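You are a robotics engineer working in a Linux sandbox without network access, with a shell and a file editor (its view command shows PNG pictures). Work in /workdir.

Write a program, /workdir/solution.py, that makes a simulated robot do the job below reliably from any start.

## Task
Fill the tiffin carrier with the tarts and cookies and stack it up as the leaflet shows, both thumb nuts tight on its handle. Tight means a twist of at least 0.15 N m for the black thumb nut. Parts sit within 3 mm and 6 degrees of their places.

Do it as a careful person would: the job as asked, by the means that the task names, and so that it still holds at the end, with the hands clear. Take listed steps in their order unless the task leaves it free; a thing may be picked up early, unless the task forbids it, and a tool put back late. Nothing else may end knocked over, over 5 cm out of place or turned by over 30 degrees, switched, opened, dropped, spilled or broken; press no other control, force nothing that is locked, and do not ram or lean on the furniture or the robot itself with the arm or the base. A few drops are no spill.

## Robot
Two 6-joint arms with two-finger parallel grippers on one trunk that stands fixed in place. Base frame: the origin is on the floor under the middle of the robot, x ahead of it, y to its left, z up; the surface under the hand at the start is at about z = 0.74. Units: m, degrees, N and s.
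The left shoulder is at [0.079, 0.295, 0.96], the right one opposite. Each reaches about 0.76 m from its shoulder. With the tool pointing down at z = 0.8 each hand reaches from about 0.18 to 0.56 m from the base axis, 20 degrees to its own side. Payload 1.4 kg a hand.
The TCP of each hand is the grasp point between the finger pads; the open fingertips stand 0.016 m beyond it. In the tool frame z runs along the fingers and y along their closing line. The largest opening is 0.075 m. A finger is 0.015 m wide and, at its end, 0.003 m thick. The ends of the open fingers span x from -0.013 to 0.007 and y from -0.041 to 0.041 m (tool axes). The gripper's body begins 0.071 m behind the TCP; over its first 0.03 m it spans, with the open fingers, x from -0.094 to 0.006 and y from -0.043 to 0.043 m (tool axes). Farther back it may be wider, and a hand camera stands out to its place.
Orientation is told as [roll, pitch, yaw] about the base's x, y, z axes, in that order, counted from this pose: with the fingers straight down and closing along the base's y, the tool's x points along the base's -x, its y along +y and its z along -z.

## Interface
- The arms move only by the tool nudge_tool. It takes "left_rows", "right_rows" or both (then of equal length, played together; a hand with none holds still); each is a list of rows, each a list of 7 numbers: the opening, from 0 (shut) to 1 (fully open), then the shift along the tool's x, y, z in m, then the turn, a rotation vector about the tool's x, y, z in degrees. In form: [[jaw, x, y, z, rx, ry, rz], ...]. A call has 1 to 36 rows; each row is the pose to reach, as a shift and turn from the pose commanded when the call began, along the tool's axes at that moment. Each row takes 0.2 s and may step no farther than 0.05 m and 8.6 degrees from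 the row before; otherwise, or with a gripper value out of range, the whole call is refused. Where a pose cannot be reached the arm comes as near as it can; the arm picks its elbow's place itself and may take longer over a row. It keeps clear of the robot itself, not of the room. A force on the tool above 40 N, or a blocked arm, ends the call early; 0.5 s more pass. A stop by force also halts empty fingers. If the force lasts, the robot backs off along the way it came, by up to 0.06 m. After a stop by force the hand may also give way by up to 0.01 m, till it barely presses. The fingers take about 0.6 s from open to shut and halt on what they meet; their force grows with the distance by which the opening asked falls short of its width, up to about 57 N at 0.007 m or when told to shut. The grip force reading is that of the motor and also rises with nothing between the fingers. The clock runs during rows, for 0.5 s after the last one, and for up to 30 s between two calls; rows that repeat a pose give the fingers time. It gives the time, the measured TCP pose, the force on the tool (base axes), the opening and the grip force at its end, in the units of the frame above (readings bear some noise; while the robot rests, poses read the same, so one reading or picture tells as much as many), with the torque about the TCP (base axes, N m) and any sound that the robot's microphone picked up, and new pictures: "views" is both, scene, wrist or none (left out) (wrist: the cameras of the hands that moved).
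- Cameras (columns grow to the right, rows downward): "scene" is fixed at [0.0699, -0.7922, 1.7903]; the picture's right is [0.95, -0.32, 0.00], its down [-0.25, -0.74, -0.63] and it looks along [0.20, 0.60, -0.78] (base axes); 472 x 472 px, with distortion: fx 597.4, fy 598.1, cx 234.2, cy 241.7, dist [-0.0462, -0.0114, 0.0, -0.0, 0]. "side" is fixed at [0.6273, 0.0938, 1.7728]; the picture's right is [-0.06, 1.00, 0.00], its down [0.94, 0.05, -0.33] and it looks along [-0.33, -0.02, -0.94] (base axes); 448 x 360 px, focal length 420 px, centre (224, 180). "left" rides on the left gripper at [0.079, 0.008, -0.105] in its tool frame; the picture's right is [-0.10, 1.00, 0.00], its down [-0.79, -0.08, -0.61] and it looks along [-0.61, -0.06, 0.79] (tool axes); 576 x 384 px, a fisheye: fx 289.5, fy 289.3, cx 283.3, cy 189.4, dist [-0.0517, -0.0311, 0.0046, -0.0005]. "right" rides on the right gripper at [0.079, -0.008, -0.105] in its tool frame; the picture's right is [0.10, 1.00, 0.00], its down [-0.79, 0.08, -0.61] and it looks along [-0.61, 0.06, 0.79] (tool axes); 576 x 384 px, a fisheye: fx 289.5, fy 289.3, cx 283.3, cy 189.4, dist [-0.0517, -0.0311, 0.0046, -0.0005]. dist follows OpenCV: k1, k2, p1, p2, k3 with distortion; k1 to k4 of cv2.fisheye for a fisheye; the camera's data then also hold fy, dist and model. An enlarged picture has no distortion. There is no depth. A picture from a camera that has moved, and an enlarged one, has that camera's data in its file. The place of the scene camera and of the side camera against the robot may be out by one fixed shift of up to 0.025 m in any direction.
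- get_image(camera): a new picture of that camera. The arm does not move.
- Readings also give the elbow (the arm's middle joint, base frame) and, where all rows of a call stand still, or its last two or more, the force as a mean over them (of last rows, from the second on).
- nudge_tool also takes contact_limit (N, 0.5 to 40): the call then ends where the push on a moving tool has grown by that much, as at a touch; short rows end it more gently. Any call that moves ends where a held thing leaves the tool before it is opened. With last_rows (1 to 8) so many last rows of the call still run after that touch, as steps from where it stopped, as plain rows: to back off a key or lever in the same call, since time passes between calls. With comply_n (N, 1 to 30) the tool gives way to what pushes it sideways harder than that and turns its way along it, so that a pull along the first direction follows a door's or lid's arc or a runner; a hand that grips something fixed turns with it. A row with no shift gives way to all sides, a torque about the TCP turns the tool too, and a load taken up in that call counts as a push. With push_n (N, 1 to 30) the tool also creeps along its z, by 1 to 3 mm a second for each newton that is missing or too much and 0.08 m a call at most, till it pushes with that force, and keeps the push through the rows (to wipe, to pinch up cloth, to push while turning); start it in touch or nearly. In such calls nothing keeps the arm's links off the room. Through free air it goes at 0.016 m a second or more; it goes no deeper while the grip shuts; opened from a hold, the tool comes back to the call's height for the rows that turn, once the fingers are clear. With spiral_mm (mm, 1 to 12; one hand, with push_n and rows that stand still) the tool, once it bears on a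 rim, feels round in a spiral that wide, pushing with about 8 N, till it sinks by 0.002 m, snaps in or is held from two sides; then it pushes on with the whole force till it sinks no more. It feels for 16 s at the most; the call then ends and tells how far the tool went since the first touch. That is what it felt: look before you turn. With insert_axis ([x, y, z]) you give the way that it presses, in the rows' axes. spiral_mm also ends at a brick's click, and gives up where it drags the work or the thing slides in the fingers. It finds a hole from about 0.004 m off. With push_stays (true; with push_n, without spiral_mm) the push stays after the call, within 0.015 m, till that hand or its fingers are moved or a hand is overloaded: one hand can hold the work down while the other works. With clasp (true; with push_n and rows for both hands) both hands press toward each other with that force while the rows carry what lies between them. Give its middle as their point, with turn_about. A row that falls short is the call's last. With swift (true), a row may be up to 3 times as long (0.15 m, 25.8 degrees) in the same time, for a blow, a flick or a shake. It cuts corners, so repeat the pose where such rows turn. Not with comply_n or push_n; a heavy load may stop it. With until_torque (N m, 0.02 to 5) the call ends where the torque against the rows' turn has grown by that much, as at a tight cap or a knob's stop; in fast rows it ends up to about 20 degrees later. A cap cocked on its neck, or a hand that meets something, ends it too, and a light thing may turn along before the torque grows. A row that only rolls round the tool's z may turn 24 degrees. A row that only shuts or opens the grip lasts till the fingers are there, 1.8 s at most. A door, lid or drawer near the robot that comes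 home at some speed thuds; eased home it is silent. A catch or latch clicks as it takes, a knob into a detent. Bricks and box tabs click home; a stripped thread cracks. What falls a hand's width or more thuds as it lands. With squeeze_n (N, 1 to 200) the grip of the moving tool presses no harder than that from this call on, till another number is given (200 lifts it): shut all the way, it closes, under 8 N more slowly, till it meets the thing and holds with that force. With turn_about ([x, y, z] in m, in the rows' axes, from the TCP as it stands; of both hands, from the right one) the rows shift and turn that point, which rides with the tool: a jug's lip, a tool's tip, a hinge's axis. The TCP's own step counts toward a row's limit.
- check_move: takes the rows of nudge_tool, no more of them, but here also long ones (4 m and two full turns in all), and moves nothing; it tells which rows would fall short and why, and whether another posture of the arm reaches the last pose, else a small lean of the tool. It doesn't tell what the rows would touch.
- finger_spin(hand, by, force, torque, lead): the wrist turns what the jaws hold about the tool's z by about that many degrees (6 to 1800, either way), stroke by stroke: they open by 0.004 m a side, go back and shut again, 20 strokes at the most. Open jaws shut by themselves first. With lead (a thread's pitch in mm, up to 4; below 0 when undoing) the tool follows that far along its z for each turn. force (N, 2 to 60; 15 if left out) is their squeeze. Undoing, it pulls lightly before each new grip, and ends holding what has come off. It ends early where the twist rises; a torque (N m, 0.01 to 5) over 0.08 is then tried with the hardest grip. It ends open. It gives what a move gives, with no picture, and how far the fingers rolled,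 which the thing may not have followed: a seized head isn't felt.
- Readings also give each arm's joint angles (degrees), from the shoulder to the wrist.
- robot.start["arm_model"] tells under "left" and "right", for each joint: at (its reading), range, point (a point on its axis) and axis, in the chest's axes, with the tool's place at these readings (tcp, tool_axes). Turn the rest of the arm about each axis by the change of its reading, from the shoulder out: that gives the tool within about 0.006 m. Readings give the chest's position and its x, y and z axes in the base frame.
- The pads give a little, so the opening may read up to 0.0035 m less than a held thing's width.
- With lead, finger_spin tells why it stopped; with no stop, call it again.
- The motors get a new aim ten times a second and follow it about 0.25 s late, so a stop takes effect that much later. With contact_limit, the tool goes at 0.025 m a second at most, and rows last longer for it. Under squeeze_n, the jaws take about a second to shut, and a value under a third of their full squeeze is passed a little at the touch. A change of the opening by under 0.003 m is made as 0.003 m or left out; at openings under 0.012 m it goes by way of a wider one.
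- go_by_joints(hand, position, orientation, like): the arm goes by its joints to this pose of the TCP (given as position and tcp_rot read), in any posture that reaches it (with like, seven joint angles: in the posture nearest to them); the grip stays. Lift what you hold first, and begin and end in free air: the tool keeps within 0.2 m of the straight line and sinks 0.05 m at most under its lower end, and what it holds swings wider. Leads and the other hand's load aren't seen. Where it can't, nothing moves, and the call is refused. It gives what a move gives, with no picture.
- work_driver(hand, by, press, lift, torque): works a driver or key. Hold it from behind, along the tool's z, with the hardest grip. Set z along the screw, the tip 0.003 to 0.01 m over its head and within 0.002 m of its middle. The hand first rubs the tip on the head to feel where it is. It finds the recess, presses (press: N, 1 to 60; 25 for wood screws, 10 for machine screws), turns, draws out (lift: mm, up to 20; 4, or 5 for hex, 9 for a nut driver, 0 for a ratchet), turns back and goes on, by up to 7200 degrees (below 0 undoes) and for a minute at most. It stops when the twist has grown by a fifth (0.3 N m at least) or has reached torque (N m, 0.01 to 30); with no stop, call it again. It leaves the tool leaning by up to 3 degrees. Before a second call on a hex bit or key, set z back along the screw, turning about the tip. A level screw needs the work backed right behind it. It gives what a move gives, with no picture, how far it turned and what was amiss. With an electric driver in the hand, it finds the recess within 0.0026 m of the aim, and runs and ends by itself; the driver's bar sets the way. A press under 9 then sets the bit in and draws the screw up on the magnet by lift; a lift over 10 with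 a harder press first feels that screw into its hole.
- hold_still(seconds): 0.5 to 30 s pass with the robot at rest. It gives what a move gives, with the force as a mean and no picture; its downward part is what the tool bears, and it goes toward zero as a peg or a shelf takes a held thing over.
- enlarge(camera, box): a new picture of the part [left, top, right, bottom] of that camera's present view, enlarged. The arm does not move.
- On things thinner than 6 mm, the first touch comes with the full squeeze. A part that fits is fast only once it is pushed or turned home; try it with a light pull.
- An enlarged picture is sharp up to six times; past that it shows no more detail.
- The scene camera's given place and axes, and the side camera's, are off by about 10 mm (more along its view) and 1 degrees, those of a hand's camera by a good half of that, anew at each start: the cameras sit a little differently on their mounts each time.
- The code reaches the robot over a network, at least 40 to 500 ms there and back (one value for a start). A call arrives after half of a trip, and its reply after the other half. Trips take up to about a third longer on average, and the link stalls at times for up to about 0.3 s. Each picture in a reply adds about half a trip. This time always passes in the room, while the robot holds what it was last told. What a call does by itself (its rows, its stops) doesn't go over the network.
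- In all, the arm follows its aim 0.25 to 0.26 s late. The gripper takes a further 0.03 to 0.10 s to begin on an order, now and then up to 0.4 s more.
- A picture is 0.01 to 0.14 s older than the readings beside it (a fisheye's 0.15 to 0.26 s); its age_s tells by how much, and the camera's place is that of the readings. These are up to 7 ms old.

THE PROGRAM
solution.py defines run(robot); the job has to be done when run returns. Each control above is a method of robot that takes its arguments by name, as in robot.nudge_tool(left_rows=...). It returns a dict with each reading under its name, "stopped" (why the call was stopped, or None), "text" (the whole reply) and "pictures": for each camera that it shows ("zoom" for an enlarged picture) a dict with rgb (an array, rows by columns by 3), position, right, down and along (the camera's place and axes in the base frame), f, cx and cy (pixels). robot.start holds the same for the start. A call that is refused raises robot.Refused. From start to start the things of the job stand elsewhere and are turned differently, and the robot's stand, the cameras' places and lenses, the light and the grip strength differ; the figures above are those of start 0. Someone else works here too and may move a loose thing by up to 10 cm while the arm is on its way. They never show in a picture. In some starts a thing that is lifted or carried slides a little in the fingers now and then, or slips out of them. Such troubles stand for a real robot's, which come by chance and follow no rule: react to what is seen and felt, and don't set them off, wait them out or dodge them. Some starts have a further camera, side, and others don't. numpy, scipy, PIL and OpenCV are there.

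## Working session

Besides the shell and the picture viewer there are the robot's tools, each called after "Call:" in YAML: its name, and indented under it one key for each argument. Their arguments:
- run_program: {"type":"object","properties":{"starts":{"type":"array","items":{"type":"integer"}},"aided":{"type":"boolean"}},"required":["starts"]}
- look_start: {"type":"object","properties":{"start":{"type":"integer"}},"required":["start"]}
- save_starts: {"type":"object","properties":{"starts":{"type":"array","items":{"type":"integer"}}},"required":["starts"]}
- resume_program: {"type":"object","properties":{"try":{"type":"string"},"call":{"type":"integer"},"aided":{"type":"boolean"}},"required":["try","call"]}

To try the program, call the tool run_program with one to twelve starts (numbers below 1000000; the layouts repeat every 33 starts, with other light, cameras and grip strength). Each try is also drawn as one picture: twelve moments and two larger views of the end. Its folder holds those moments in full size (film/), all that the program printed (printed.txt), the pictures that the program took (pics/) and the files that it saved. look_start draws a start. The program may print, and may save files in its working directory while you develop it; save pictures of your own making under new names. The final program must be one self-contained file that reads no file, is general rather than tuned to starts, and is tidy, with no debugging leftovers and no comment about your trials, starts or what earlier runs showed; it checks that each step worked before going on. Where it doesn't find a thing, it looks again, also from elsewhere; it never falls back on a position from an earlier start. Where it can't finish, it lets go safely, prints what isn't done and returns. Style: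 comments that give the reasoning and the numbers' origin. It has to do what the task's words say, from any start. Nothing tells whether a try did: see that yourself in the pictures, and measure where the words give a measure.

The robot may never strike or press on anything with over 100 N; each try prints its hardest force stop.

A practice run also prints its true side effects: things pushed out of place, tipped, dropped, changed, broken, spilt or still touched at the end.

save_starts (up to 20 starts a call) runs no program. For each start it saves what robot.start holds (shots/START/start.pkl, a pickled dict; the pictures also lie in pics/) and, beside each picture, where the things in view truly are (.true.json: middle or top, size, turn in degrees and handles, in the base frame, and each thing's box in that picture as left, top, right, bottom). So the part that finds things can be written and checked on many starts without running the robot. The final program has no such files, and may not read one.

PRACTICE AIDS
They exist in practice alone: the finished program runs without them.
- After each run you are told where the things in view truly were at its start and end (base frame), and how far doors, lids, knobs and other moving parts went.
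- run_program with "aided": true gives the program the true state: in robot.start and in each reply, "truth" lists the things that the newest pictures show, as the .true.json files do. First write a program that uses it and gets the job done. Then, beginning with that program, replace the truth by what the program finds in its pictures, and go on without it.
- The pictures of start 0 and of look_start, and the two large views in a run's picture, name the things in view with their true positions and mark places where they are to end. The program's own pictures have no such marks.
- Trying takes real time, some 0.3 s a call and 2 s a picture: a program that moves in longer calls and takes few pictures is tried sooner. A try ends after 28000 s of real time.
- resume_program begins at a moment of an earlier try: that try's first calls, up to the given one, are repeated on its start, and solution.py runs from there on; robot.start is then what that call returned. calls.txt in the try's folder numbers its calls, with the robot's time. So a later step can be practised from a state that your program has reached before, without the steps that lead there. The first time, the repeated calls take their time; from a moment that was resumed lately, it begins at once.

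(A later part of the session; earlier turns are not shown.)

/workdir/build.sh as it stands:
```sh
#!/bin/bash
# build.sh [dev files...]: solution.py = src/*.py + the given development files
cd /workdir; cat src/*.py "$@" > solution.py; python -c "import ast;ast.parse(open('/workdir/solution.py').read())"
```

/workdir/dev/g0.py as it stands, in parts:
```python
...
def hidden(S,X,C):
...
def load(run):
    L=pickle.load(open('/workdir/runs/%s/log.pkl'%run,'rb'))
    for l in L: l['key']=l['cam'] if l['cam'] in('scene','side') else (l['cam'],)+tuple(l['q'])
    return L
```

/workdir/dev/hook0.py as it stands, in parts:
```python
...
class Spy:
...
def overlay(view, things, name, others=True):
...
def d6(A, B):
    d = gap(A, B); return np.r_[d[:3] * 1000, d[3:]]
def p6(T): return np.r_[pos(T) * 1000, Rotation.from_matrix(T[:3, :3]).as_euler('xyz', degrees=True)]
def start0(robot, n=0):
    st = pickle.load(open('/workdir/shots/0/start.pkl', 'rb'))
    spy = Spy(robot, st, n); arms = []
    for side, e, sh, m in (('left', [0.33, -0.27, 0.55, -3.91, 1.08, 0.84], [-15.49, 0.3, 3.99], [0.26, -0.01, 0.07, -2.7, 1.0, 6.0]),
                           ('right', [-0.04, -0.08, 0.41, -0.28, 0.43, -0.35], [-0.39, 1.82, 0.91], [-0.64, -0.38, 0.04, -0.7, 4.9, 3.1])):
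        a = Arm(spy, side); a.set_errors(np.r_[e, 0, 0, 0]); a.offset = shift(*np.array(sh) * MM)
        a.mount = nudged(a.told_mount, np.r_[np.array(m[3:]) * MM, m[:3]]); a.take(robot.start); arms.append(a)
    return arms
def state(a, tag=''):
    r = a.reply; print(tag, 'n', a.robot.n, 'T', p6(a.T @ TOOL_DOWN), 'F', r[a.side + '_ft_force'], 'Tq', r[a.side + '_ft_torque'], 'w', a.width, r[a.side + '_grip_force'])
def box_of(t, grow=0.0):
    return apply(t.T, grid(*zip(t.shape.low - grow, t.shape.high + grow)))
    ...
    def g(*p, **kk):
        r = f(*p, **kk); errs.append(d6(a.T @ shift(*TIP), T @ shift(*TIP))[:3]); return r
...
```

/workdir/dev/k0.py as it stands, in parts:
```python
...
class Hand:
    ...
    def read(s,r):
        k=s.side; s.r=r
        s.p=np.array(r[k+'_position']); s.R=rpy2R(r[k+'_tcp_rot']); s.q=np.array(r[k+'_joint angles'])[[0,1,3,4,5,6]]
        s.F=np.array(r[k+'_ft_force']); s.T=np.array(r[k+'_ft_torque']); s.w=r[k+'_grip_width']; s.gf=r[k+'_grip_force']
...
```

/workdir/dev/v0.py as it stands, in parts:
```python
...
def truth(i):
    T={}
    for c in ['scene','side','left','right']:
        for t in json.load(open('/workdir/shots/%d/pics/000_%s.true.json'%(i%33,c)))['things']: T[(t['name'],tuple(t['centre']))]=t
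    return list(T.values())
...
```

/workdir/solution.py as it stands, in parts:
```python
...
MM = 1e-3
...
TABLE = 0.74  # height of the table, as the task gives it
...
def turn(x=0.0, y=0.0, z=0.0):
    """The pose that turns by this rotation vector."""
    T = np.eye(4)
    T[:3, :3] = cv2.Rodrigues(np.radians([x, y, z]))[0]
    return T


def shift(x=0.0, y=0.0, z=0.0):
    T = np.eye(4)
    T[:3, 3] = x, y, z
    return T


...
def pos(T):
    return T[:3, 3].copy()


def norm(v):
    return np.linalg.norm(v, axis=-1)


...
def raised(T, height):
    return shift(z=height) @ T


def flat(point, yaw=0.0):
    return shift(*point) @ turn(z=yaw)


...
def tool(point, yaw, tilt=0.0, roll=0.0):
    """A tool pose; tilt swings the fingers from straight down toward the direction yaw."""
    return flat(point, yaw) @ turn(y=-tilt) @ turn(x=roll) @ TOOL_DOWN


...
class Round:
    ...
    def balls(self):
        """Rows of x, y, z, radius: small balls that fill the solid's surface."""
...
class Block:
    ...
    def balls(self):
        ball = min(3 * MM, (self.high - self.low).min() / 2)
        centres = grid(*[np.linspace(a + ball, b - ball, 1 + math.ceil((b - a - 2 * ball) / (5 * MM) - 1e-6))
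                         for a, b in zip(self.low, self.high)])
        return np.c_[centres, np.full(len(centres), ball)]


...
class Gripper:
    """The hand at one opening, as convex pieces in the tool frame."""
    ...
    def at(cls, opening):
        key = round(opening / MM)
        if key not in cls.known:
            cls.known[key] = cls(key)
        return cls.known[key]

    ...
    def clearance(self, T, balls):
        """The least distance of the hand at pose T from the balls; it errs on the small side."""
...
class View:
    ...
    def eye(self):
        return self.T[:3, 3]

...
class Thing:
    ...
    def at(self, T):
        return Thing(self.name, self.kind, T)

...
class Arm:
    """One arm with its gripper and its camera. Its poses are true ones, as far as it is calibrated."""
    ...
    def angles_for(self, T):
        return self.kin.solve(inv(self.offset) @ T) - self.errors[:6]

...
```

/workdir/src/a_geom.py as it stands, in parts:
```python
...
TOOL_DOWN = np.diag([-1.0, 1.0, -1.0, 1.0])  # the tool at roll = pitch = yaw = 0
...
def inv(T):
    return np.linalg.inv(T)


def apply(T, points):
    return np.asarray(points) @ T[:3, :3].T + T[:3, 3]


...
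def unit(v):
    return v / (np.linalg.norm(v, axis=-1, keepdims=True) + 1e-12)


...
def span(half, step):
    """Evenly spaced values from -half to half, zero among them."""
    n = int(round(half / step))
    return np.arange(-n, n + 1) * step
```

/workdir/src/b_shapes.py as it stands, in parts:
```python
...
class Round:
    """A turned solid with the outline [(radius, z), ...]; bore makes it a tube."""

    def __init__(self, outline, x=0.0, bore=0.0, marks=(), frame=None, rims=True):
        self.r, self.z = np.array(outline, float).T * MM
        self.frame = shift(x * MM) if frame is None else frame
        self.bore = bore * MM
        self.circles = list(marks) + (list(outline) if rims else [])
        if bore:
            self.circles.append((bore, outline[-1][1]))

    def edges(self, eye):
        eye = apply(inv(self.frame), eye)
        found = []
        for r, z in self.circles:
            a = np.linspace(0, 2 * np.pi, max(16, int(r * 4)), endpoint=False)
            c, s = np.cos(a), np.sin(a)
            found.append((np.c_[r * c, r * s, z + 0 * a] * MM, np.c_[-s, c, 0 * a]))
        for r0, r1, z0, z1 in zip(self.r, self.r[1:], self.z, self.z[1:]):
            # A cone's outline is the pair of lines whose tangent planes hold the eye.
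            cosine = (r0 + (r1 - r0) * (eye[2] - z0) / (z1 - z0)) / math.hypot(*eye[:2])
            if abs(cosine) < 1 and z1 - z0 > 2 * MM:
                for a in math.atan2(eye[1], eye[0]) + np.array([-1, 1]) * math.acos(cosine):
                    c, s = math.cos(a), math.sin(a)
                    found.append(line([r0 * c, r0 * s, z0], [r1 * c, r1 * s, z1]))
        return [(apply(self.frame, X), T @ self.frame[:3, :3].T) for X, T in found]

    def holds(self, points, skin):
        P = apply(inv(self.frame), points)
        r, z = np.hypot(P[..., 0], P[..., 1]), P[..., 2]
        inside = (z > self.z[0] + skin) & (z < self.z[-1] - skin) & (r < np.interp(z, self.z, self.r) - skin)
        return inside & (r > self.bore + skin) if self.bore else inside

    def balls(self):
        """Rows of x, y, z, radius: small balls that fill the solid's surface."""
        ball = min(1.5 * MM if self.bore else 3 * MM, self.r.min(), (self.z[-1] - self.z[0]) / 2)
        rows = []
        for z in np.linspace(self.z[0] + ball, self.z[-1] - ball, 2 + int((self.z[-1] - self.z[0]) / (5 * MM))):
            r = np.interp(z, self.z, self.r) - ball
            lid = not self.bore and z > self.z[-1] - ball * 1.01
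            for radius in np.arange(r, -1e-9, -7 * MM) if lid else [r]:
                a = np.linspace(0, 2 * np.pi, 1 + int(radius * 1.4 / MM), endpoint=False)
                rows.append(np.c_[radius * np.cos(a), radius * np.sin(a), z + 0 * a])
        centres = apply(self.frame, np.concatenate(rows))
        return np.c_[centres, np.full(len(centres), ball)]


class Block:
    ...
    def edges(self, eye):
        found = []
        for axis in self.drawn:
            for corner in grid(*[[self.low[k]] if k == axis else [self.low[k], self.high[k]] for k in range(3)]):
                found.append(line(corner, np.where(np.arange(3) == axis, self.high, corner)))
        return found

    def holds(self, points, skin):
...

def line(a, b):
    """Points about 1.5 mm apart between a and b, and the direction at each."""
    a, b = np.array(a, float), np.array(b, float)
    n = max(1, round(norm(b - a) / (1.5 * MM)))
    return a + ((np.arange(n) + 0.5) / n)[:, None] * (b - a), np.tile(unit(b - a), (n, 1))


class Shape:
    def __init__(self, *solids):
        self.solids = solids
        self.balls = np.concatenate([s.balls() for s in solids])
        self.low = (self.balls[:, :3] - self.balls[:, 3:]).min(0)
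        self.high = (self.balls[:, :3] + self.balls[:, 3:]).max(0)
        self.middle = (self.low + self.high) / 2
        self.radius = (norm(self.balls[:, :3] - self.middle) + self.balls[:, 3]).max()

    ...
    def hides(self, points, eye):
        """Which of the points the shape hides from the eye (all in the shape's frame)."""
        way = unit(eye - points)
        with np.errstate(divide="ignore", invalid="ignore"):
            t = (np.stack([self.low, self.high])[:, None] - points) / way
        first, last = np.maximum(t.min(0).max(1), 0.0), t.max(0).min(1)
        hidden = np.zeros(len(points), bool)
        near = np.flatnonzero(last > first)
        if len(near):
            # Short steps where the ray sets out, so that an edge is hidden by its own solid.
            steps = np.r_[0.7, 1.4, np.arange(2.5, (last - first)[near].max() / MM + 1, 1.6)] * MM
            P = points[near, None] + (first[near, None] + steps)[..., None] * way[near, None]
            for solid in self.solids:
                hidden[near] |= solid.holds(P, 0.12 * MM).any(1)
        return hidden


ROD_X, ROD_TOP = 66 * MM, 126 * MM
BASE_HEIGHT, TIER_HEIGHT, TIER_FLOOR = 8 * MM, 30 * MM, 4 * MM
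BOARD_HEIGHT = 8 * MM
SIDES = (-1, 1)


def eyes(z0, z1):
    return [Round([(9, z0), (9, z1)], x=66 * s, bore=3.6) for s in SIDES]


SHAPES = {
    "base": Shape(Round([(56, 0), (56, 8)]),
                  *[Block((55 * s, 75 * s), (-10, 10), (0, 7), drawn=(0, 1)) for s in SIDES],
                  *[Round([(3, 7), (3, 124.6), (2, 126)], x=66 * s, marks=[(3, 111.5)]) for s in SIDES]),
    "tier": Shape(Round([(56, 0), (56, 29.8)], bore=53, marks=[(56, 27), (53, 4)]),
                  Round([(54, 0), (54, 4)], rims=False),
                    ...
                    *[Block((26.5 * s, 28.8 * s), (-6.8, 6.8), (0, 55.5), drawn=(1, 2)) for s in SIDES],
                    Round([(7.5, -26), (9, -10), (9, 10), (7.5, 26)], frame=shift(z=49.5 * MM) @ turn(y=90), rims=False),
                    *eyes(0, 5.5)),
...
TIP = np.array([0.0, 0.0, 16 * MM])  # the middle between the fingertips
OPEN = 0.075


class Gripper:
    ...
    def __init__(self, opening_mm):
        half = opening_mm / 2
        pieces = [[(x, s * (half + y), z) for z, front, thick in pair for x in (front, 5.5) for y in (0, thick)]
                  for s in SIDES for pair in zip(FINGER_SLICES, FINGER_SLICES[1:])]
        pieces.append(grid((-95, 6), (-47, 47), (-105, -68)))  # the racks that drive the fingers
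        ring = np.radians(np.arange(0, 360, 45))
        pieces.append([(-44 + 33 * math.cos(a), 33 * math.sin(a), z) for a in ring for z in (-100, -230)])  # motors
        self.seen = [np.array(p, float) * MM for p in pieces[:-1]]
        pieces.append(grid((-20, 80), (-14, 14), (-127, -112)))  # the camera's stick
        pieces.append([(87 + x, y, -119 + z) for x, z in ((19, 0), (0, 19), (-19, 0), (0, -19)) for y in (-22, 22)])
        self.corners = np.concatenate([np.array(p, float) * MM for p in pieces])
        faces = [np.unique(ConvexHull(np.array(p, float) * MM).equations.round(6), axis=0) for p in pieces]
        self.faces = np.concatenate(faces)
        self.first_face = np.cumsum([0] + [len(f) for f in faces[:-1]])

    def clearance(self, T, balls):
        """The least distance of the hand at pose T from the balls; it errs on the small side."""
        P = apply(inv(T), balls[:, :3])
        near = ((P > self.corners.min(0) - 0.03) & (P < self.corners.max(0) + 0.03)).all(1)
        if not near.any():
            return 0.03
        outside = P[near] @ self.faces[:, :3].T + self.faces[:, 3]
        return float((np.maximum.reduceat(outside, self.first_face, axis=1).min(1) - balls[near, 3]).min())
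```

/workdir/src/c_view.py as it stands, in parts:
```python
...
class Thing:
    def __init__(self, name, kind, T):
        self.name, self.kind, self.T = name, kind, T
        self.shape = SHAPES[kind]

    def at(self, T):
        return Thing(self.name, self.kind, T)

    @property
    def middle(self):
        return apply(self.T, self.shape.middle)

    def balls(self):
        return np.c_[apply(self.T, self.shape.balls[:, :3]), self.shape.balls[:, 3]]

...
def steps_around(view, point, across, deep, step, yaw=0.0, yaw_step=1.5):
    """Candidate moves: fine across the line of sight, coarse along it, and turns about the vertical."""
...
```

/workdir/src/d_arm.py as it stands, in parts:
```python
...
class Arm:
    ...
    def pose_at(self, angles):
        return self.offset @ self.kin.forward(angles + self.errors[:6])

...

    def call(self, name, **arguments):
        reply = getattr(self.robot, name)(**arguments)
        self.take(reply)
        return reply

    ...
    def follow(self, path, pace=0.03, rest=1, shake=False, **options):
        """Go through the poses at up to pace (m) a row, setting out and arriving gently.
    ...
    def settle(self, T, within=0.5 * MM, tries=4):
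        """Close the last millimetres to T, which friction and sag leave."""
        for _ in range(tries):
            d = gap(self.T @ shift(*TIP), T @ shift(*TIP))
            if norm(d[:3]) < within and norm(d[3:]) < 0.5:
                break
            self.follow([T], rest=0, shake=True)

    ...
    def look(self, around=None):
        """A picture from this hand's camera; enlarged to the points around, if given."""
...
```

```bash
cd /workdir && cat > /tmp/t.py <<'E'
exec(open('/workdir/solution.py').read())
for level in (0,):
  base=Thing('b','base',np.eye(4)); z=.008+.03*level; tier=Thing('t','tier',shift(z=z))
  others=[Thing('p','pastry',shift(a*.0223,b*.0223,z+.004)) for a,b in((1,-1),(-1,1),(-1,-1))]
  B=np.concatenate([t.balls() for t in [base,tier]+others])
  for drop,rolls in((0.003,(-8,-4,0,4,8)),(0.006,(-8,-4,0,4,8)),(0.006,(-14,-8,0,8,14))):
    print('level',level,'drop',drop,rolls); print('yaw  ',' '.join('%3d'%y for y in range(-180,180,15)))
    for tilt in(-10,0,10,20,30,40,50):
        row=[]
        for yaw in range(-180,180,15):
            row.append(max(min(Gripper.at(.032).clearance(raised(tool([.0217,.0217,z+.004+.0134+drop],yaw,tilt,roll)@shift(z=-0.0115),d),B) for d in(0,.01,.025,.045)) for roll in rolls))
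        print('%4d '%tilt,' '.join('%3d'%round(c*1000) if c>0 else '  .' for c in row))
E
python /tmp/t.py
```

```text
level 0 drop 0.003 (-8, -4, 0, 4, 8)
yaw   -180 -165 -150 -135 -120 -105 -90 -75 -60 -45 -30 -15   0  15  30  45  60  75  90 105 120 135 150 165
 -10    .   .   .   3   3   2   2   .   .   .   .   .   .   .   .   .   .   .   .   .   .   .   1   0
   0    .   .   .   3   2   2   3   .   .   .   .   .   .   .   .   .   .   .   .   .   .   1   2   .
  10    1   3   0   .   3   2   2   .   .   .   .   .   .   .   .   1   2   0   0   .   .   1   1   .
  20    .   .   2   1   3   2   1   1   .   .   1   0   .   .   .   3   2   1   1   .   .   1   1   0
  30    .   .   1   3   3   1   0   1   .   .   1   1   .   .   .   5   3   2   1   .   .   .   .   .
  40    .   .   .   1   1   .   .   .   .   0   1   0   2   2   2   .   4   2   2   .   .   .   .   .
  50    .   .   .   .   .   .   .   .   .   .   1   1   .   .   .   3   3   2   2   .   .   .   .   .
level 0 drop 0.006 (-8, -4, 0, 4, 8)
yaw   -180 -165 -150 -135 -120 -105 -90 -75 -60 -45 -30 -15   0  15  30  45  60  75  90 105 120 135 150 165
 -10    .   .   .   4   5   3   3   .   .   .   .   .   .   .   .   .   .   .   .   .   .   1   2   0
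   0    .   .   .   4   4   4   3   .   .   .   .   .   .   .   .   0   2   0   0   .   0   1   2   0
  10    1   3   1   .   5   3   3   .   .   .   .   .   .   .   1   2   3   2   1   1   0   2   1   0
  20    1   .   2   1   5   3   2   1   .   0   1   1   .   0   2   4   3   2   2   .   .   2   1   1
  30    .   .   2   5   3   2   0   1   .   2   1   2   .   .   .   6   4   3   3   .   .   .   .   .
  40    .   .   1   3   3   0   0   0   .   1   1   1   3   2   2   1   4   3   3   .   .   .   .   .
  50    .   .   .   1   .   .   .   .   .   0   1   1   .   .   .   3   4   3   2   .   .   .   .   .
level 0 drop 0.006 (-14, -8, 0, 8, 14)
yaw   -180 -165 -150 -135 -120 -105 -90 -75 -60 -45 -30 -15   0  15  30  45  60  75  90 105 120 135 150 165
 -10    .   .   .   4   4   3   3   2   .   .   .   .   .   .   .   .   .   0   .   .   0   1   0   0
   0    .   .   .   4   2   3   3   2   .   .   .   .   .   .   .   .   2   1   1   1   0   2   1   .
  10    2   3   2   .   3   3   3   1   2   .   .   .   .   .   1   2   3   3   1   1   2   2   1   .
  20    1   0   3   0   4   3   2   2   2   .   1   1   2   0   2   4   3   2   3   1   0   2   1   1
  30    .   0   2   5   4   2   1   1   1   2   2   2   .   1   .   5   2   3   3   3   .   .   .   .
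  40    .   .   1   3   3   1   1   0   1   1   1   0   3   3   2   .   4   3   3   3   .   .   .   .
  50    .   .   .   1   1   .   .   .   .   1   1   1   .   .   1   1   4   3   2   3   .   .   .   .
```

```bash
cd /workdir && python - <<'E'
s=open('/workdir/src/b_shapes.py').read()
a=s.index('    def clearance(')
s=s[:a]+'''    def clearance(self, T, balls):
        """The least distance, up to FAR, of the hand at pose T from the balls; it errs on the small side."""
        P = (balls[:, :3] - T[:3, 3]) @ T[:3, :3]
        near = (abs(P - self.middle) < self.half + FAR + balls[:, 3:]).all(1)
        outside = P[near].astype(np.float32) @ self.faces[:, :3].T + self.faces[:, 3]
        return (np.maximum.reduceat(outside, self.first_face, axis=1).min(1) - balls[near, 3]).min(initial=FAR)

    def lowest(self, T):
        return (T[..., 2, :3] @ self.corners.T).min(-1) + T[..., 2, 3]


'''
s=s.replace('''        self.faces = np.concatenate(faces)
''','''        self.faces = np.concatenate(faces).astype(np.float32)
        self.middle, self.half = (self.corners.max(0) + self.corners.min(0)) / 2, np.ptp(self.corners, axis=0) / 2
''')
s=s.replace("OPEN = 0.075\n","OPEN = 0.075\nFAR = 0.02  # more room than this is as good as any\n")
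open('/workdir/src/b_shapes.py','w').write(s)
E
cat > src/e_grasp.py <<'E'
# ---------------------------------------------------------------------------------------------
# Grasps, and how well an arm can make them.
# ---------------------------------------------------------------------------------------------
class Grasp:
    """The tool's pose in a part's frame, with the pads' point depth (mm) behind the tips at point (mm)."""

    def __init__(self, point, yaw, tilt, depth, width, spare, roll=0.0, cost=0.0):
        self.T = tool(np.array(point) * MM, yaw, tilt, roll) @ shift(z=depth * MM - TIP[2])
        self.width, self.opening = width * MM, min(OPEN, (width + spare) * MM)
        self.cost = cost + ((tilt - 20) / 45) ** 2 + (roll / 20) ** 2  # at 20 degrees the fingers stand slimmest


TILTS = (0, 10, 20, 30, 40, 47)  # at 50 degrees the camera is down on the table
GRASPS = {
    # A tier is pinched by a divider, clear of the crossing one, with the tips' lower corner 2 mm over the floor.
    "tier": [Grasp(turn(z=yaw)[:3, :3] @ [along, 0, 6 + 5.5 * math.sin(math.radians(tilt))], yaw, tilt, 0, 3, 16)
             for yaw in (0, 90) for tilt in TILTS for along in (-15, 19) if along < 0 or tilt >= 20],
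    "lid": [Grasp((0, 0, 19.5), yaw, tilt, 5, 19.6, 16) for yaw in range(0, 180, 15) for tilt in TILTS],
    "handle": [Grasp((0, 0, 47), 90, tilt, 8, 57.6, 16) for tilt in TILTS]
              + [Grasp((0, 0, 49.5), 0, tilt, 7, 18, 16, cost=0.5) for tilt in TILTS],
    "nut": [Grasp((0, 0, 11.5), 0, tilt, 4, 23.2, 14) for tilt in TILTS],
    # A pastry is held by the rim of its cup. The cup's wall leans by 8 degrees, so the hand may, too.
    "pastry": [Grasp((0, 0, 13.4), 0, tilt, 4.5, 29.2, 12, roll) for tilt in (-10, *TILTS) for roll in (-8, 0, 8)],
}
ROUND = np.array([turn(z=yaw) for yaw in range(0, 360, 15)])
SYMMETRIES = {"base": ROUND[::12], "tier": ROUND[::12], "lid": ROUND[::12], "handle": ROUND[::12], "nut": ROUND, "pastry": ROUND}


def near_balls(balls, point, reach=0.27):
    return balls[(norm(balls[:, :3] - point) < reach) & (balls[:, 2] + balls[:, 3] > point[2] - 0.03)]


def best_pose(arm, poses, opening, balls, lift, floor=TABLE):
    """The cheapest of these tool poses and its cost, which grows as room and reach run out."""
    hand, angles = Gripper.at(opening), arm.angles_for(poses)
    margin = np.minimum(arm.margin(poses), arm.margin(raised(poses, lift)))
    costs = (np.maximum(16 - margin, 0) / 12) ** 2 + ((angles[:, 4] - 90) / 45) ** 2 + (angles[:, 5] / 130) ** 2
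    costs[(margin < 0) | (hand.lowest(poses) < floor + 2 * MM)] = np.inf
    best = np.inf, None
    for i in np.argsort(costs):
        if costs[i] >= best[0]:
            break
        room = hand.clearance(poses[i], balls)
        cost = costs[i] + (max(7 * MM - room, 0) / (2.5 * MM)) ** 2
        if room > -MM and cost < best[0]:
            best = cost, poses[i]
    return best


E
./build.sh dev/hook0.py; cat > /tmp/t.py <<'E'
exec(open('/workdir/solution.py').read())
import sys; sys.path.insert(0,'/workdir/dev'); from v0 import truth
class Rb: 
    start=pickle.load(open('/workdir/shots/0/start.pkl','rb')); Refused=Exception
arms=[Arm(Rb,s) for s in('left','right')]
def opts(arm,kind,T,B,lift,op=None):
    B=near_balls(B,pos(T))
    return np.array([g.cost+best_pose(arm,T@SYMMETRIES[kind]@g.T,g.width+op,B,lift)[0] for g in GRASPS[kind]])
for i in range(33):
    t0=time.time(); tr={t['name']:t for t in truth(i)}; b=tr['tiffin carrier base']; bT=flat([*b['centre'][:2],TABLE],b['yaw']); base=Thing('b','base',bT)
    out=''; st=[base]
    for lv in range(3):
        T=bT@shift(z=.008+.03*lv); B=np.concatenate([t.balls() for t in st])
        c=opts(arms[0],'tier',T,B,.105-.03*lv,.008); out+=' T%4.1f'%c.min(); st.append(Thing('t','tier',T))
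        if lv<2:
          for a,b_ in((1,1),(1,-1),(-1,1),(-1,-1)):
            B=np.concatenate([t.balls() for t in st])
            out+=' %3.0f/%-3.0f'%tuple(min(opts(arm,'pastry',T@shift(a*.0217,b_*.0217,.004+.004),B,.05,.003).min(),99) for arm in arms)
    B=np.concatenate([t.balls() for t in st])
    out+=' L%4.1f'%opts(arms[0],'lid',bT@shift(z=.098),B,.035,.008).min()
    out+=' H%4.1f'%min(opts(a,'handle',bT@shift(z=.1055),B,.03,.008).min() for a in arms)
    print('%2d'%i,'%.2f %5.2f %4d'%(*b['centre'][:2],b['yaw']),out)
E
time python /tmp/t.py
```

```text
 0 0.44  0.05  -90  T 0.6   1/3     2/2     2/1     2/2   T 0.1   1/3     1/1     1/1     1/2   T 0.1 L 0.0 H 0.1
 1 0.41  0.10  -95  T 0.5   1/3     2/2     2/1     2/2   T 0.1   1/3     1/1     1/1     1/2   T 0.1 L 0.0 H 0.1
 2 0.51  0.08  -93  T 0.9   1/5     2/2     3/2     3/5   T 0.1   1/4     1/2     1/1     1/5   T 0.1 L 0.0 H 0.1
 3 0.59 -0.01  -92  T 1.9   2/5     6/2     5/2     3/5   T 0.5   1/4     6/2     4/1     1/6   T 0.5 L 0.2 H 0.7
 4 0.54  0.10  -90  T 1.6   1/99    2/2     3/2     3/6   T 0.1   1/4     1/2     1/1     1/6   T 0.1 L 0.0 H 0.2
 5 0.49  0.11   -5  T 0.8   1/2     1/5     2/5     2/3   T 0.0   1/1     1/4     1/4     1/1   T 0.0 L 0.0 H 0.5
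 6 0.48  0.10  -86  T 0.7   1/4     2/2     2/2     2/4   T 0.1   1/4     1/1     1/1     1/5   T 0.1 L 0.0 H 0.1
 7 0.44  0.06  -82  T 0.6   1/3     2/2     2/1     2/2   T 0.2   1/3     1/1     2/1     1/2   T 0.2 L 0.0 H 0.2
 8 0.54  0.04  -89  T 1.6   1/5     2/2     3/2     3/5   T 0.1   1/4     2/2     2/1     1/5   T 0.1 L 0.0 H 0.2
 9 0.48  0.09  -92  T 0.9   1/4     2/2     2/2     2/5   T 0.1   1/4     1/1     1/1     1/4   T 0.1 L 0.0 H 0.1
10 0.52 -0.01 -103  T 1.7   2/3     2/2     3/1     3/2   T 0.1   1/3     2/1     2/1     1/3   T 0.1 L 0.1 H 0.1
11 0.44 -0.05  -90  T 1.7   1/2     2/2     3/1     3/2   T 0.2   1/1     2/1     3/1     1/1   T 0.2 L 0.0 H 0.1
12 0.60  0.09  160  T inf   6/6     6/99    2/8     2/99  T 0.2   2/4     2/99    1/9     1/99  T 0.0 L 0.2 H 0.7
13 0.51  0.10  -78  T 0.9   1/4     2/2     3/2     2/5   T 0.1   1/4     1/2     2/1     1/5   T 0.1 L 0.0 H 0.1
14 0.49  0.01    4  T 1.8   2/1     1/2     3/2     3/3   T 0.2   2/1     1/2     1/2     3/1   T 0.2 L 0.0 H 0.5
15 0.50  0.06  -92  T 0.9   1/4     2/2     3/2     3/4   T 0.1   1/4     1/1     1/1     1/4   T 0.1 L 0.0 H 0.1
16 0.46  0.14   21  T 0.6   2/2     1/5     2/99    2/3   T 0.2   2/1     1/3     1/5     1/1   T 0.2 L 0.0 H 0.2
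17 0.54 -0.05  -91  T 2.0   2/3     5/2     5/2     3/3   T 0.5   1/2     4/1     4/1     1/2   T 0.5 L 0.2 H 0.2
18 0.46 -0.01  -94  T 0.9   1/3     2/2     3/1     3/2   T 0.1   1/2     1/1     1/1     1/2   T 0.1 L 0.0 H 0.1
19 0.46 -0.04  -91  T 1.7   1/2     2/2     3/1     3/2   T 0.2   1/2     2/1     3/1     1/1   T 0.2 L 0.0 H 0.1
20 0.43  0.09  -92  T 0.5   1/3     2/2     2/1     2/2   T 0.1   1/3     1/1     1/1     1/2   T 0.1 L 0.0 H 0.1
21 0.53  0.07  -91  T 1.6   1/5     2/2     3/2     3/6   T 0.1   1/4     2/2     1/1     1/5   T 0.1 L 0.0 H 0.2
22 0.47  0.01  -96  T 0.9   1/3     2/2     3/1     3/2   T 0.1   1/3     1/1     1/1     1/2   T 0.1 L 0.0 H 0.1
23 0.62  0.14  -75  T 1.9   2/99    3/12    4/99    3/99  T 0.2   1/99    4/99    4/99    1/99  T 0.2 L 0.2 H 0.5
24 0.47  0.00  -92  T 0.9   1/3     2/2     3/1     3/2   T 0.1   1/2     1/1     2/1     1/2   T 0.1 L 0.0 H 0.1
25 0.44  0.00  -98  T 0.9   1/3     2/2     2/1     2/2   T 0.1   1/2     1/1     1/1     1/2   T 0.1 L 0.0 H 0.1
26 0.56  0.10  -21  T 4.0   1/2     1/7     3/99    3/3   T 0.0   1/1     1/8     1/5     1/4   T 0.0 L 0.0 H 0.5
27 0.53  0.14  -95  T 0.9   1/99    2/6     2/6     3/7   T 0.0   1/99    1/3     1/3     1/6   T 0.0 L 0.0 H 0.0
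28 0.46  0.04  -97  T 0.9   1/3     2/2     2/1     2/2   T 0.1   1/3     1/1     1/1     1/2   T 0.1 L 0.0 H 0.1
29 0.44  0.01    9  T 1.0   2/1     1/1     2/2     3/2   T 0.2   1/1     1/1     1/1     1/1   T 0.2 L 0.0 H 0.2
30 0.45  0.08  -86  T 0.5   1/3     2/2     2/1     2/3   T 0.1   1/3     1/1     1/1     1/3   T 0.1 L 0.0 H 0.1
31 0.50 -0.02   -8  T 2.6   1/1     1/2     3/3     3/3   T 0.1   1/1     1/2     1/3     3/1   T 0.1 L 0.1 H 0.5
32 0.46 -0.06   -8  T 2.4   2/1     1/2     3/3     2/2   T 0.1   2/1     1/2     1/1     3/1   T 0.1 L 0.1 H 0.3
real	0m57.720s
user	0m57.578s
sys	0m0.099s
```

```bash
cd /workdir && python - <<'E'
s=open('/workdir/src/b_shapes.py').read()
# Placed solids instead of a frame inside Round
s=s.replace('''    def __init__(self, outline, x=0.0, bore=0.0, marks=(), frame=None, rims=True):
        self.r, self.z = np.array(outline, float).T * MM
        self.frame = shift(x * MM) if frame is None else frame
''','''    def __init__(self, outline, bore=0.0, marks=(), rims=True):
        self.r, self.z = np.array(outline, float).T * MM
''')
s=s.replace('''        eye = apply(inv(self.frame), eye)
        found = []
        for r, z in self.circles:''','''        found = []
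        for r, z in self.circles:''')
s=s.replace('''        return [(apply(self.frame, X), T @ self.frame[:3, :3].T) for X, T in found]
''','''        return found
''')
s=s.replace('''        P = apply(inv(self.frame), points)
        r, z = np.hypot(P[..., 0], P[..., 1]), P[..., 2]
''','''        r, z = np.hypot(points[..., 0], points[..., 1]), points[..., 2]
''')
s=s.replace("centres = apply(self.frame, np.concatenate(rows))","centres = np.concatenate(rows)")
s=s.replace('''def line(a, b):''','''class Placed:
    """A solid set at the pose T."""

    def __init__(self, solid, T):
        self.solid, self.T, self.back = solid, T, inv(T)

    def edges(self, eye):
        return [(apply(self.T, X), along @ self.T[:3, :3].T) for X, along in self.solid.edges(apply(self.back, eye))]

    def holds(self, points, skin):
        return self.solid.holds(apply(self.back, points), skin)

    def balls(self):
        return moved_balls(self.T, self.solid.balls())


def moved_balls(T, balls):
    return np.c_[apply(T, balls[:, :3]), balls[:, 3]]


def line(a, b):''')
s=s.replace('''    return [Round([(9, z0), (9, z1)], x=66 * s, bore=3.6) for s in SIDES]''','''    return at_rods(Round([(9, z0), (9, z1)], bore=3.6))''')
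s=s.replace('''def eyes(z0, z1):''','''def at_rods(solid):
    return [Placed(solid, shift(ROD_X * s)) for s in SIDES]


def eyes(z0, z1):''')
s=s.replace('''*[Round([(3, 7), (3, 124.6), (2, 126)], x=66 * s, marks=[(3, 111.5)]) for s in SIDES]),''','''*at_rods(Round([(3, 7), (3, 124.6), (2, 126)], marks=[(3, 111.5)]))),''')
s=s.replace('''Round([(7.5, -26), (9, -10), (9, 10), (7.5, 26)], frame=shift(z=49.5 * MM) @ turn(y=90), rims=False),''','''Placed(Round([(7.5, -26), (9, -10), (9, 10), (7.5, 26)], rims=False), shift(z=49.5 * MM) @ turn(y=90)),''')
s=s.replace('''            for solid in self.solids:
                hidden[near] |= solid.holds(P, 0.12 * MM).any(1)
''','''            for solid, (low, high) in zip(self.solids, self.bounds):
                ray, step = np.nonzero((P[..., 2] > low) & (P[..., 2] < high) & ~hidden[near, None])
                hidden[near[ray[solid.holds(P[ray, step], 0.12 * MM)]]] = True
''')
s=s.replace('''        self.balls = np.concatenate([s.balls() for s in solids])
''','''        balls = [s.balls() for s in solids]
        self.bounds = [((b[:, 2] - b[:, 3]).min(), (b[:, 2] + b[:, 3]).max()) for b in balls]
        self.balls = np.concatenate(balls)
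''')
s=s.replace("BOARD_HEIGHT = 8 * MM\n","BOARD_HEIGHT = 8 * MM\n")
open('/workdir/src/b_shapes.py','w').write(s)
s=open('/workdir/src/c_view.py').read()
s=s.replace('''    def __init__(self, name, kind, T):
        self.name, self.kind, self.T = name, kind, T
        self.shape = SHAPES[kind]

    def at(self, T):
        return Thing(self.name, self.kind, T)
''','''    def __init__(self, name, kind, T, shape=None):
        self.name, self.kind, self.T = name, kind, T
        self.shape = shape or SHAPES[kind]

    def at(self, T):
        return Thing(self.name, self.kind, T, self.shape)
''')
s=s.replace("return np.c_[apply(self.T, self.shape.balls[:, :3]), self.shape.balls[:, 3]]","return moved_balls(self.T, self.shape.balls)")
open('/workdir/src/c_view.py','w').write(s)
s=open('/workdir/src/d_arm.py').read()
s=s.replace('''    def call(self, name''','''    def within_reach(self, T):
        """T, moved toward or away from the waist just as far as the arm needs."""
        out = unit((pos(T) - self.kin.waist) * [1, 1, 0])
        poses = np.array([shift(*out * d) @ T for d in sorted(span(0.15, 0.005), key=abs)])
        return poses[np.argmax(self.margin(poses) > 0)]

    def call(self, name''')
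open('/workdir/src/d_arm.py','w').write(s)
E
cat > dev/x4.py <<'E'
class Lab:
    def __init__(s, robot, n=0):
        s.arms = s.L, s.R = start0(robot, n); s.robot = s.L.robot
        names = {'baked pineapple tart': 'pineapple', 'chocolate tart': 'chocolate', 'cashew cookie': 'cashew'}
        import json; T = {}
        for c in ['scene', 'side', 'left', 'right']:
            for t in json.load(open('/workdir/shots/0/pics/000_%s.true.json' % c))['things']: T[t['name'], tuple(t['centre'])] = t
        s.loose = [Thing(names[t['name']], 'pastry', flat([*t['centre'][:2], t['foot_top_z'][0]])) for t in T.values() if t['name'] in names]
        s.loose += [Thing(t['name'].split()[0], 'tier', flat([*t['centre'][:2], TABLE], t['yaw'])) for t in T.values() if 'tier' in t['name']]
        s.loose += [Thing('lid', 'lid', flat([.4887, .216, TABLE], -14.6)), Thing('handle', 'handle', flat([.339, .042, TABLE], -74)), Thing('nut', 'nut', flat([.254, .055, TABLE])), Thing('nut', 'nut', flat([.566, -.083, TABLE]))]
        s.carrier = Thing('carrier', 'base', flat([.44, .05, TABLE], -90)); s.filling = []; s.k = 0
    def balls(s, but=None):
        return np.concatenate([t.balls() for t in s.loose + [s.carrier] if t is not but] + [moved_balls(s.carrier.T @ r, SHAPES['pastry'].balls) for r in s.filling])
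    def route(s, arm, goal, held=None):
        start, balls, hand = arm.T, s.balls(held), Gripper.at(arm.width)
        grip = held and inv(start) @ held.T
        def clear(T):
            if hand.lowest(T) < TABLE + .02 or hand.clearance(T, near_balls(balls, pos(T))) < .012: return False
            if not held: return True
            load = held.at(T @ grip); B = load.balls()
            under = balls[norm(balls[:, :2] - load.middle[:2]) < held.shape.radius + .015]
            return (under[:, 2] + under[:, 3]).max(initial=TABLE) + .012 < (B[:, 2] - B[:, 3]).min()
        for height in np.arange(min(start[2, 3], goal[2, 3]), 1.05, .015):
            up, down = ([arm.within_reach(raised(T, h)) for h in np.arange(0, max(height - T[2, 3], 0) + .01, .015)] for T in (start, goal))
            a, b = arm.angles_for(up[-1]), arm.angles_for(down[-1])
            across = [arm.pose_at(q) for q in np.linspace(a, b, 2 + int(abs(b - a).max() / 2.5))]
            if all(map(clear, across)): break
        arm.follow(up[1:] + across[1:] + down[::-1][1:-1] + [goal], rest=0, shake=True)
    def fit(s, t, v, spread, others=(), across=.004, deep=.003, yaw=1.5):
        T, sup = fit(t, [v], np.array(spread) * [MM, MM, MM, 1, 1, 1], others=others, steps=steps_around(v, t.middle, across, deep, .001, yaw)); print('  fit', t.name, d6(t.T, T), '%.2f' % sup); t.T = T
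    def shot(s, v, things, tag): s.k += 1; overlay(v, things, '%03d_%s' % (s.robot.n, tag))
    def plan(s, t, places, lift, spare):
        B0 = near_balls(s.balls(t), pos(t.T)); B1 = near_balls(s.balls(t), pos(places[0])); S = SYMMETRIES[t.kind]; opts = []
        for arm in s.arms:
            for g in GRASPS[t.kind]:
                c0, P0 = best_pose(arm, t.T @ S @ g.T, g.opening, B0, .05)
                if c0 < 50:
                    c1, P1 = best_pose(arm, np.concatenate([p @ S @ g.T for p in places]), g.width + spare, B1, lift); opts.append((g.cost + c0 + c1, arm, g, P0, P1))
        return min(opts, key=lambda o: o[0])
    def park(s, arm):
        k = 1 if arm.side == 'left' else -1; P = tool([.2, .47 * k, .97], 50 * k)
        if norm(pos(P) - pos(arm.T)) > .03: s.route(arm, P)
    def pick(s, arm, t, g, P, squeeze):
        s.park([a for a in s.arms if a is not arm][0])
        rel = inv(t.T) @ P; arm.opening = g.opening
        s.route(arm, raised(P, .045)); v = arm.look(box_of(t, .012))
        s.fit(t, v, [5, 5, 2, 1, 1, 3], across=.008, deep=.009, yaw=3 if t.kind not in ('pastry', 'nut') else 0); s.shot(v, [t], 'pick'); P = t.T @ rel
        arm.follow([raised(P, .014)], pace=.015, rest=0, shake=True); arm.settle(raised(P, .014), within=.0015); arm.follow([P], pace=.008); arm.settle(P, within=.001)
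        arm.grip(0, rows=4, squeeze_n=squeeze); state(arm, 'gripped'); held = inv(arm.T) @ t.T
        arm.follow([raised(arm.T, .04)], pace=.012); t.T = arm.T @ held; state(arm, 'lifted')
        return held
    def both(s, arm, t, held, tag, spin=3):
        t.T = arm.T @ held
        top = s.carrier.shape.balls[:, :3]; top = apply(s.carrier.T, top[top[:, 2] > (inv(s.carrier.T) @ t.T)[2, 3] - .04])
        v = arm.look(np.r_[box_of(t), top]); rest = [Thing('p', 'pastry', s.carrier.T @ r) for r in s.filling]
        s.fit(t, v, [2, 2, 2, spin, spin, spin], yaw=0); s.fit(s.carrier, v, [4, 4, 4, .7, .7, 1.5], [t] + rest, .005, .006); s.shot(v, [t, s.carrier], tag)
        print('  rel', p6(inv(s.carrier.T) @ t.T)); return inv(arm.T) @ t.T
    def stack(s, name, level):
        t = [t for t in s.loose if t.name == name][0]; top = ROD_TOP - (.021 if t.kind == 'tier' else 0)
        c, arm, g, P0, P1 = s.plan(t, [s.carrier.T @ shift(z=level)], top + .01 - level, .008); print('==', name, arm.side, c)
        rel = inv(s.carrier.T) @ P1 @ inv(g.T) @ inv(inv(t.T) @ P0 @ inv(g.T)); rel[2, 3] = 0
        held = s.pick(arm, t, g, P0, 200)
        def goal(z): return s.carrier.T @ shift(z=z) @ rel @ inv(held)
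        s.route(arm, goal(top + .008), t)
        for k in range(6):
            held = s.both(arm, t, held, 'over'); arm.settle(goal(top + .003), within=.0007)
            z = arm.T[2, 3]; arm.follow([raised(arm.T, -.013)], pace=.003); print('  sank', z - arm.T[2, 3]); 
            if z - arm.T[2, 3] > .008: break
            arm.follow([goal(top + .004)], pace=.004, shake=True)
        held = s.both(arm, t, held, 'in')
        print(arm.follow([goal(level + .002)], pace=.008, contact_limit=12)); state(arm, 'low'); print(d6(goal(level), arm.T))
        arm.follow([raised(arm.T, goal(level - .003)[2, 3] - arm.T[2, 3])], pace=.004); state(arm, 'seated'); print(d6(goal(level), arm.T))
        arm.grip(g.width + .008); t.T = s.carrier.T @ shift(z=level) @ rel
        arm.follow([raised(arm.T, .04)], pace=.012)
        s.both(arm, t, inv(arm.T) @ t.T, 'after', 1)
        s.loose.remove(t); s.filling = []; s.carrier.shape = Shape(*s.carrier.shape.solids, *[Placed(x, shift(z=level)) for x in t.shape.solids])
    def fill(s, name, level, which, squeeze=3):
        t = [t for t in s.loose if t.name == name][which]
        free = [r for r in [shift(a * .022, b * .022, level + TIER_FLOOR) for a in SIDES for b in SIDES] if all(norm(pos(r) - pos(f)) > .01 for f in s.filling)]
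        c, arm, g, P0, P1 = s.plan(t, [s.carrier.T @ raised(r, .003) for r in free], .04, .003); print('==', name, arm.side, c, p6(P1 @ TOOL_DOWN))
        rel = inv(s.carrier.T) @ P1 @ inv(g.T) @ inv(inv(t.T) @ P0 @ inv(g.T))
        held = s.pick(arm, t, g, P0, squeeze)
        def goal(z): return s.carrier.T @ shift(z=z) @ rel @ inv(held)
        s.route(arm, goal(.03), t); held = s.both(arm, t, held, 'over', 6)
        arm.settle(goal(.03), within=.0015); arm.follow([goal(.003)], pace=.008, shake=True); arm.settle(goal(0))
        held = s.both(arm, t, held, 'low', 4); arm.settle(goal(0), within=.0008); state(arm, 'release')
        arm.grip(arm.width + .005); state(arm, 'open'); arm.follow([raised(arm.T, .04)], pace=.008); t.T = s.carrier.T @ raised(rel, -.003)
        s.both(arm, t, inv(arm.T) @ t.T, 'after', 3); s.loose.remove(t); s.filling.append(inv(s.carrier.T) @ t.T)
    def save(s, tag):
        pickle.dump((s.robot.n, [(t.name, t.kind, t.T) for t in s.loose], s.carrier.T, s.filling), open('s_%s.pkl' % tag, 'wb')); print('saved', tag, s.robot.n)
def load_lab(robot, fn, parts):
    n, loose, T, filling = pickle.load(open(fn, 'rb')); s = Lab(robot, n); s.loose = [Thing(*x) for x in loose]; s.carrier.T = T; s.filling = filling
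    s.carrier.shape = Shape(*s.carrier.shape.solids, *[Placed(x, shift(z=z)) for k, z in parts for x in SHAPES[k].solids])
    for a in s.arms: a.opening = min(OPEN, a.width)
    return s
E
cat > dev/x5.py <<'E'
def run(robot):
    s = Lab(robot)
    s.stack('green', .008); s.save('green')
    s.fill('pineapple', .008, 0); s.fill('pineapple', .008, 0, 4)
    s.stack('yellow', .038); s.stack('pink', .068); s.stack('lid', .098); s.stack('handle', .1055); s.save('handle')
E
./build.sh dev/hook0.py dev/x4.py dev/x5.py
```

```text
(no output)
```

Call:
run_program:
  starts: [0]

```text
start 0: the program ran to its end; ended at 406 s after 155 calls; force stops 0; side effects: none; picture: runs/012_start0/film.png
truly, at the start (base frame, m): tiffin carrier base middle [0.44, 0.05, 0.803], turned -90.0 degrees; green tiffin tier middle [0.304, 0.433, 0.755], turned 18.0 degrees; baked pineapple tart middle [0.394, -0.184, 0.759], turned 106.0 degrees; baked pineapple tart middle [0.228, -0.188, 0.751], turned -98.0 degrees; baked pineapple tart middle [0.243, 0.108, 0.751], turned -37.0 degrees; baked pineapple tart middle [0.553, -0.034, 0.751], turned 155.0 degrees; yellow tiffin tier middle [0.262, 0.234, 0.755], turned -75.0 degrees; chocolate tart middle [0.506, -0.097, 0.754], turned -96.0 degrees; chocolate tart middle [0.554, 0.081, 0.751], turned -48.0 degrees; chocolate tart middle [0.627, -0.234, 0.751], turned 127.0 degrees; chocolate tart middle [0.33, -0.331, 0.751], turned -125.0 degrees; pink tiffin tier middle [0.497, 0.372, 0.755], turned 0.0 degrees; cashew cookie middle [0.253, -0.009, 0.751], turned 142.0 degrees; cashew cookie middle [0.51, -0.17, 0.751], turned 29.0 degrees; cashew cookie middle [0.276, -0.278, 0.751], turned 82.0 degrees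; cashew cookie middle [0.27, -0.337, 0.751], turned -170.0 degrees
truly, at the end (base frame, m): tiffin carrier base middle [0.44, 0.05, 0.803], turned -90.0 degrees; green tiffin tier middle [0.441, 0.05, 0.763], turned -90.0 degrees; baked pineapple tart middle [0.46, 0.027, 0.763], turned 106.0 degrees; baked pineapple tart middle [0.413, 0.031, 0.763], turned -151.0 degrees; baked pineapple tart middle [0.243, 0.108, 0.751], turned -37.0 degrees; baked pineapple tart middle [0.553, -0.034, 0.751], turned 155.0 degrees; yellow tiffin tier middle [0.441, 0.05, 0.793], turned -90.0 degrees; chocolate tart middle [0.506, -0.097, 0.754], turned -96.0 degrees; chocolate tart middle [0.554, 0.081, 0.751], turned -48.0 degrees; chocolate tart middle [0.627, -0.234, 0.751], turned 127.0 degrees; chocolate tart middle [0.33, -0.331, 0.751], turned -125.0 degrees; pink tiffin tier middle [0.441, 0.05, 0.823], turned -90.0 degrees; cashew cookie middle [0.253, -0.009, 0.751], turned 142.0 degrees; cashew cookie middle [0.51, -0.17, 0.751], turned 29.0 degrees; cashew cookie middle [0.276, -0.278, 0.751], turned 82.0 degrees; cashew cookie middle [0.27, -0.337, 0.751], turned -170.0 degrees
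r [-0.18  0.21  0.43  0.03  0.03 -0.1 ] 0.76
  rel [ 0.38  0.25 66.93 -0.31  0.54  0.14]
== lid left 0.16738933419888496
  fit lid [ 0.79  0.79  0.06  0.06 -0.19 -0.04] 0.70
   settle [0.3]
   settle [0.9]
gripped n 122 T [487.   216.46 770.37   0.13 -10.15  15.24] F [-1.0, 0.2, 0.8] Tq [0.06, 0.05, -0.01] w 0.0188 57.0
lifted n 123 T [484.35 216.67 805.62   0.24  -9.65  15.22] F [0.8, -0.7, -2.2] Tq [0.02, 0.0, 0.01] w 0.0188 57.0
  fit lid [ 0.06 -0.49  0.04 -0.18  0.19  0.15] 0.75
  fit carrier [ 1.55 -0.28  0.69 -0.03  0.06  0.27] 0.76
  rel [ -0.3   -0.78 135.11  -0.27  -0.03  -0.08]
   settle [6.2 1.1 0.3]
  sank 0.012616160573659219
  fit lid [-0.35  0.08 -0.03  0.11  0.17 -0.05] 0.76
  fit carrier [ 0.13  0.37 -0.25  0.17 -0.1   0.01] 0.77
  rel [ -0.34  -0.62 116.76  -0.4   -0.14   0.19]
True
low n 130 T [438.49  50.87 874.78  -0.68 -10.7  -59.97] F [0.1, -0.3, 0.5] Tq [-0.01, 0.02, 0.01] w 0.0188 56.4
[-0.68  0.05  3.57 -0.09  0.32 -0.  ]
seated n 131 T [438.57  50.88 870.22  -0.58 -10.8  -59.97] F [0.5, -0.3, 1.5] Tq [0.08, 0.01, -0.04] w 0.0188 56.9
[-0.6   0.06 -0.99 -0.13  0.18  0.01]
  fit lid [-0.31 -0.49 -1.17  0.23  0.13  0.06] 0.71
  fit carrier [ 0.19 -0.34  0.07 -0.   -0.13  0.02] 0.72
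  rel [ 0.13 -0.27 96.75 -0.26  0.23  0.05]
== handle right 0.6078991661493582
  fit handle [ 1.41  3.78  2.7   0.45 -0.18  0.11] 0.68
   settle [1.4]
   settle [2.1 0.6]
gripped n 141 T [335.91  44.67 796.64   0.51 -30.11  15.88] F [-0.4, -1.2, 0.4] Tq [0.01, -0.03, -0.05] w 0.0573 56.8
lifted n 142 T [335.18  42.48 831.93   0.21 -29.71  15.98] F [0.1, 2.3, -3.1] Tq [0.06, -0.03, 0.02] w 0.0573 57.2
  fit handle [-0.17  0.51  0.17 -0.12  0.48 -0.03] 0.72
  fit carrier [ 5.3   5.6  -0.17  1.07 -0.84 -0.32] 0.75
  rel [  2.79  -3.21 136.06  -1.36  -0.88   0.17]
   settle [7.6 0.9 1.4 2.1 1.9]
  sank 0.011902000796804701
  fit handle [ 0.08  0.28 -0.    0.02 -0.42  0.04] 0.70
  fit carrier [ 0.03  0.27 -0.27  0.06 -0.08 -0.04] 0.74
  rel [  0.78   0.28 115.89   0.39  -0.16  -0.12]
True
low n 151 T [438.81  50.76 907.56   0.43 -30.76  -0.52] F [0.6, 1.6, 2.4] Tq [0.06, 0.03, 0.02] w 0.0573 57.0
[ 0.37 -0.06  5.75  0.1  -0.19 -0.07]
seated n 152 T [438.8   51.04 902.26   0.53 -30.76  -0.42] F [0.5, 2.5, 4.1] Tq [0.0, 0.06, -0.07] w 0.0573 56.7
[ 0.35  0.22  0.45  0.19 -0.19  0.08]
  fit handle [ 0.71 -0.16  0.39  0.14  0.4   0.01] 0.73
  fit carrier [ 0.52 -0.16 -0.31  0.15  0.02 -0.01] 0.75
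  rel [ -0.28   0.15 106.19  -0.38  -0.01   0.02]
saved handle 155
```

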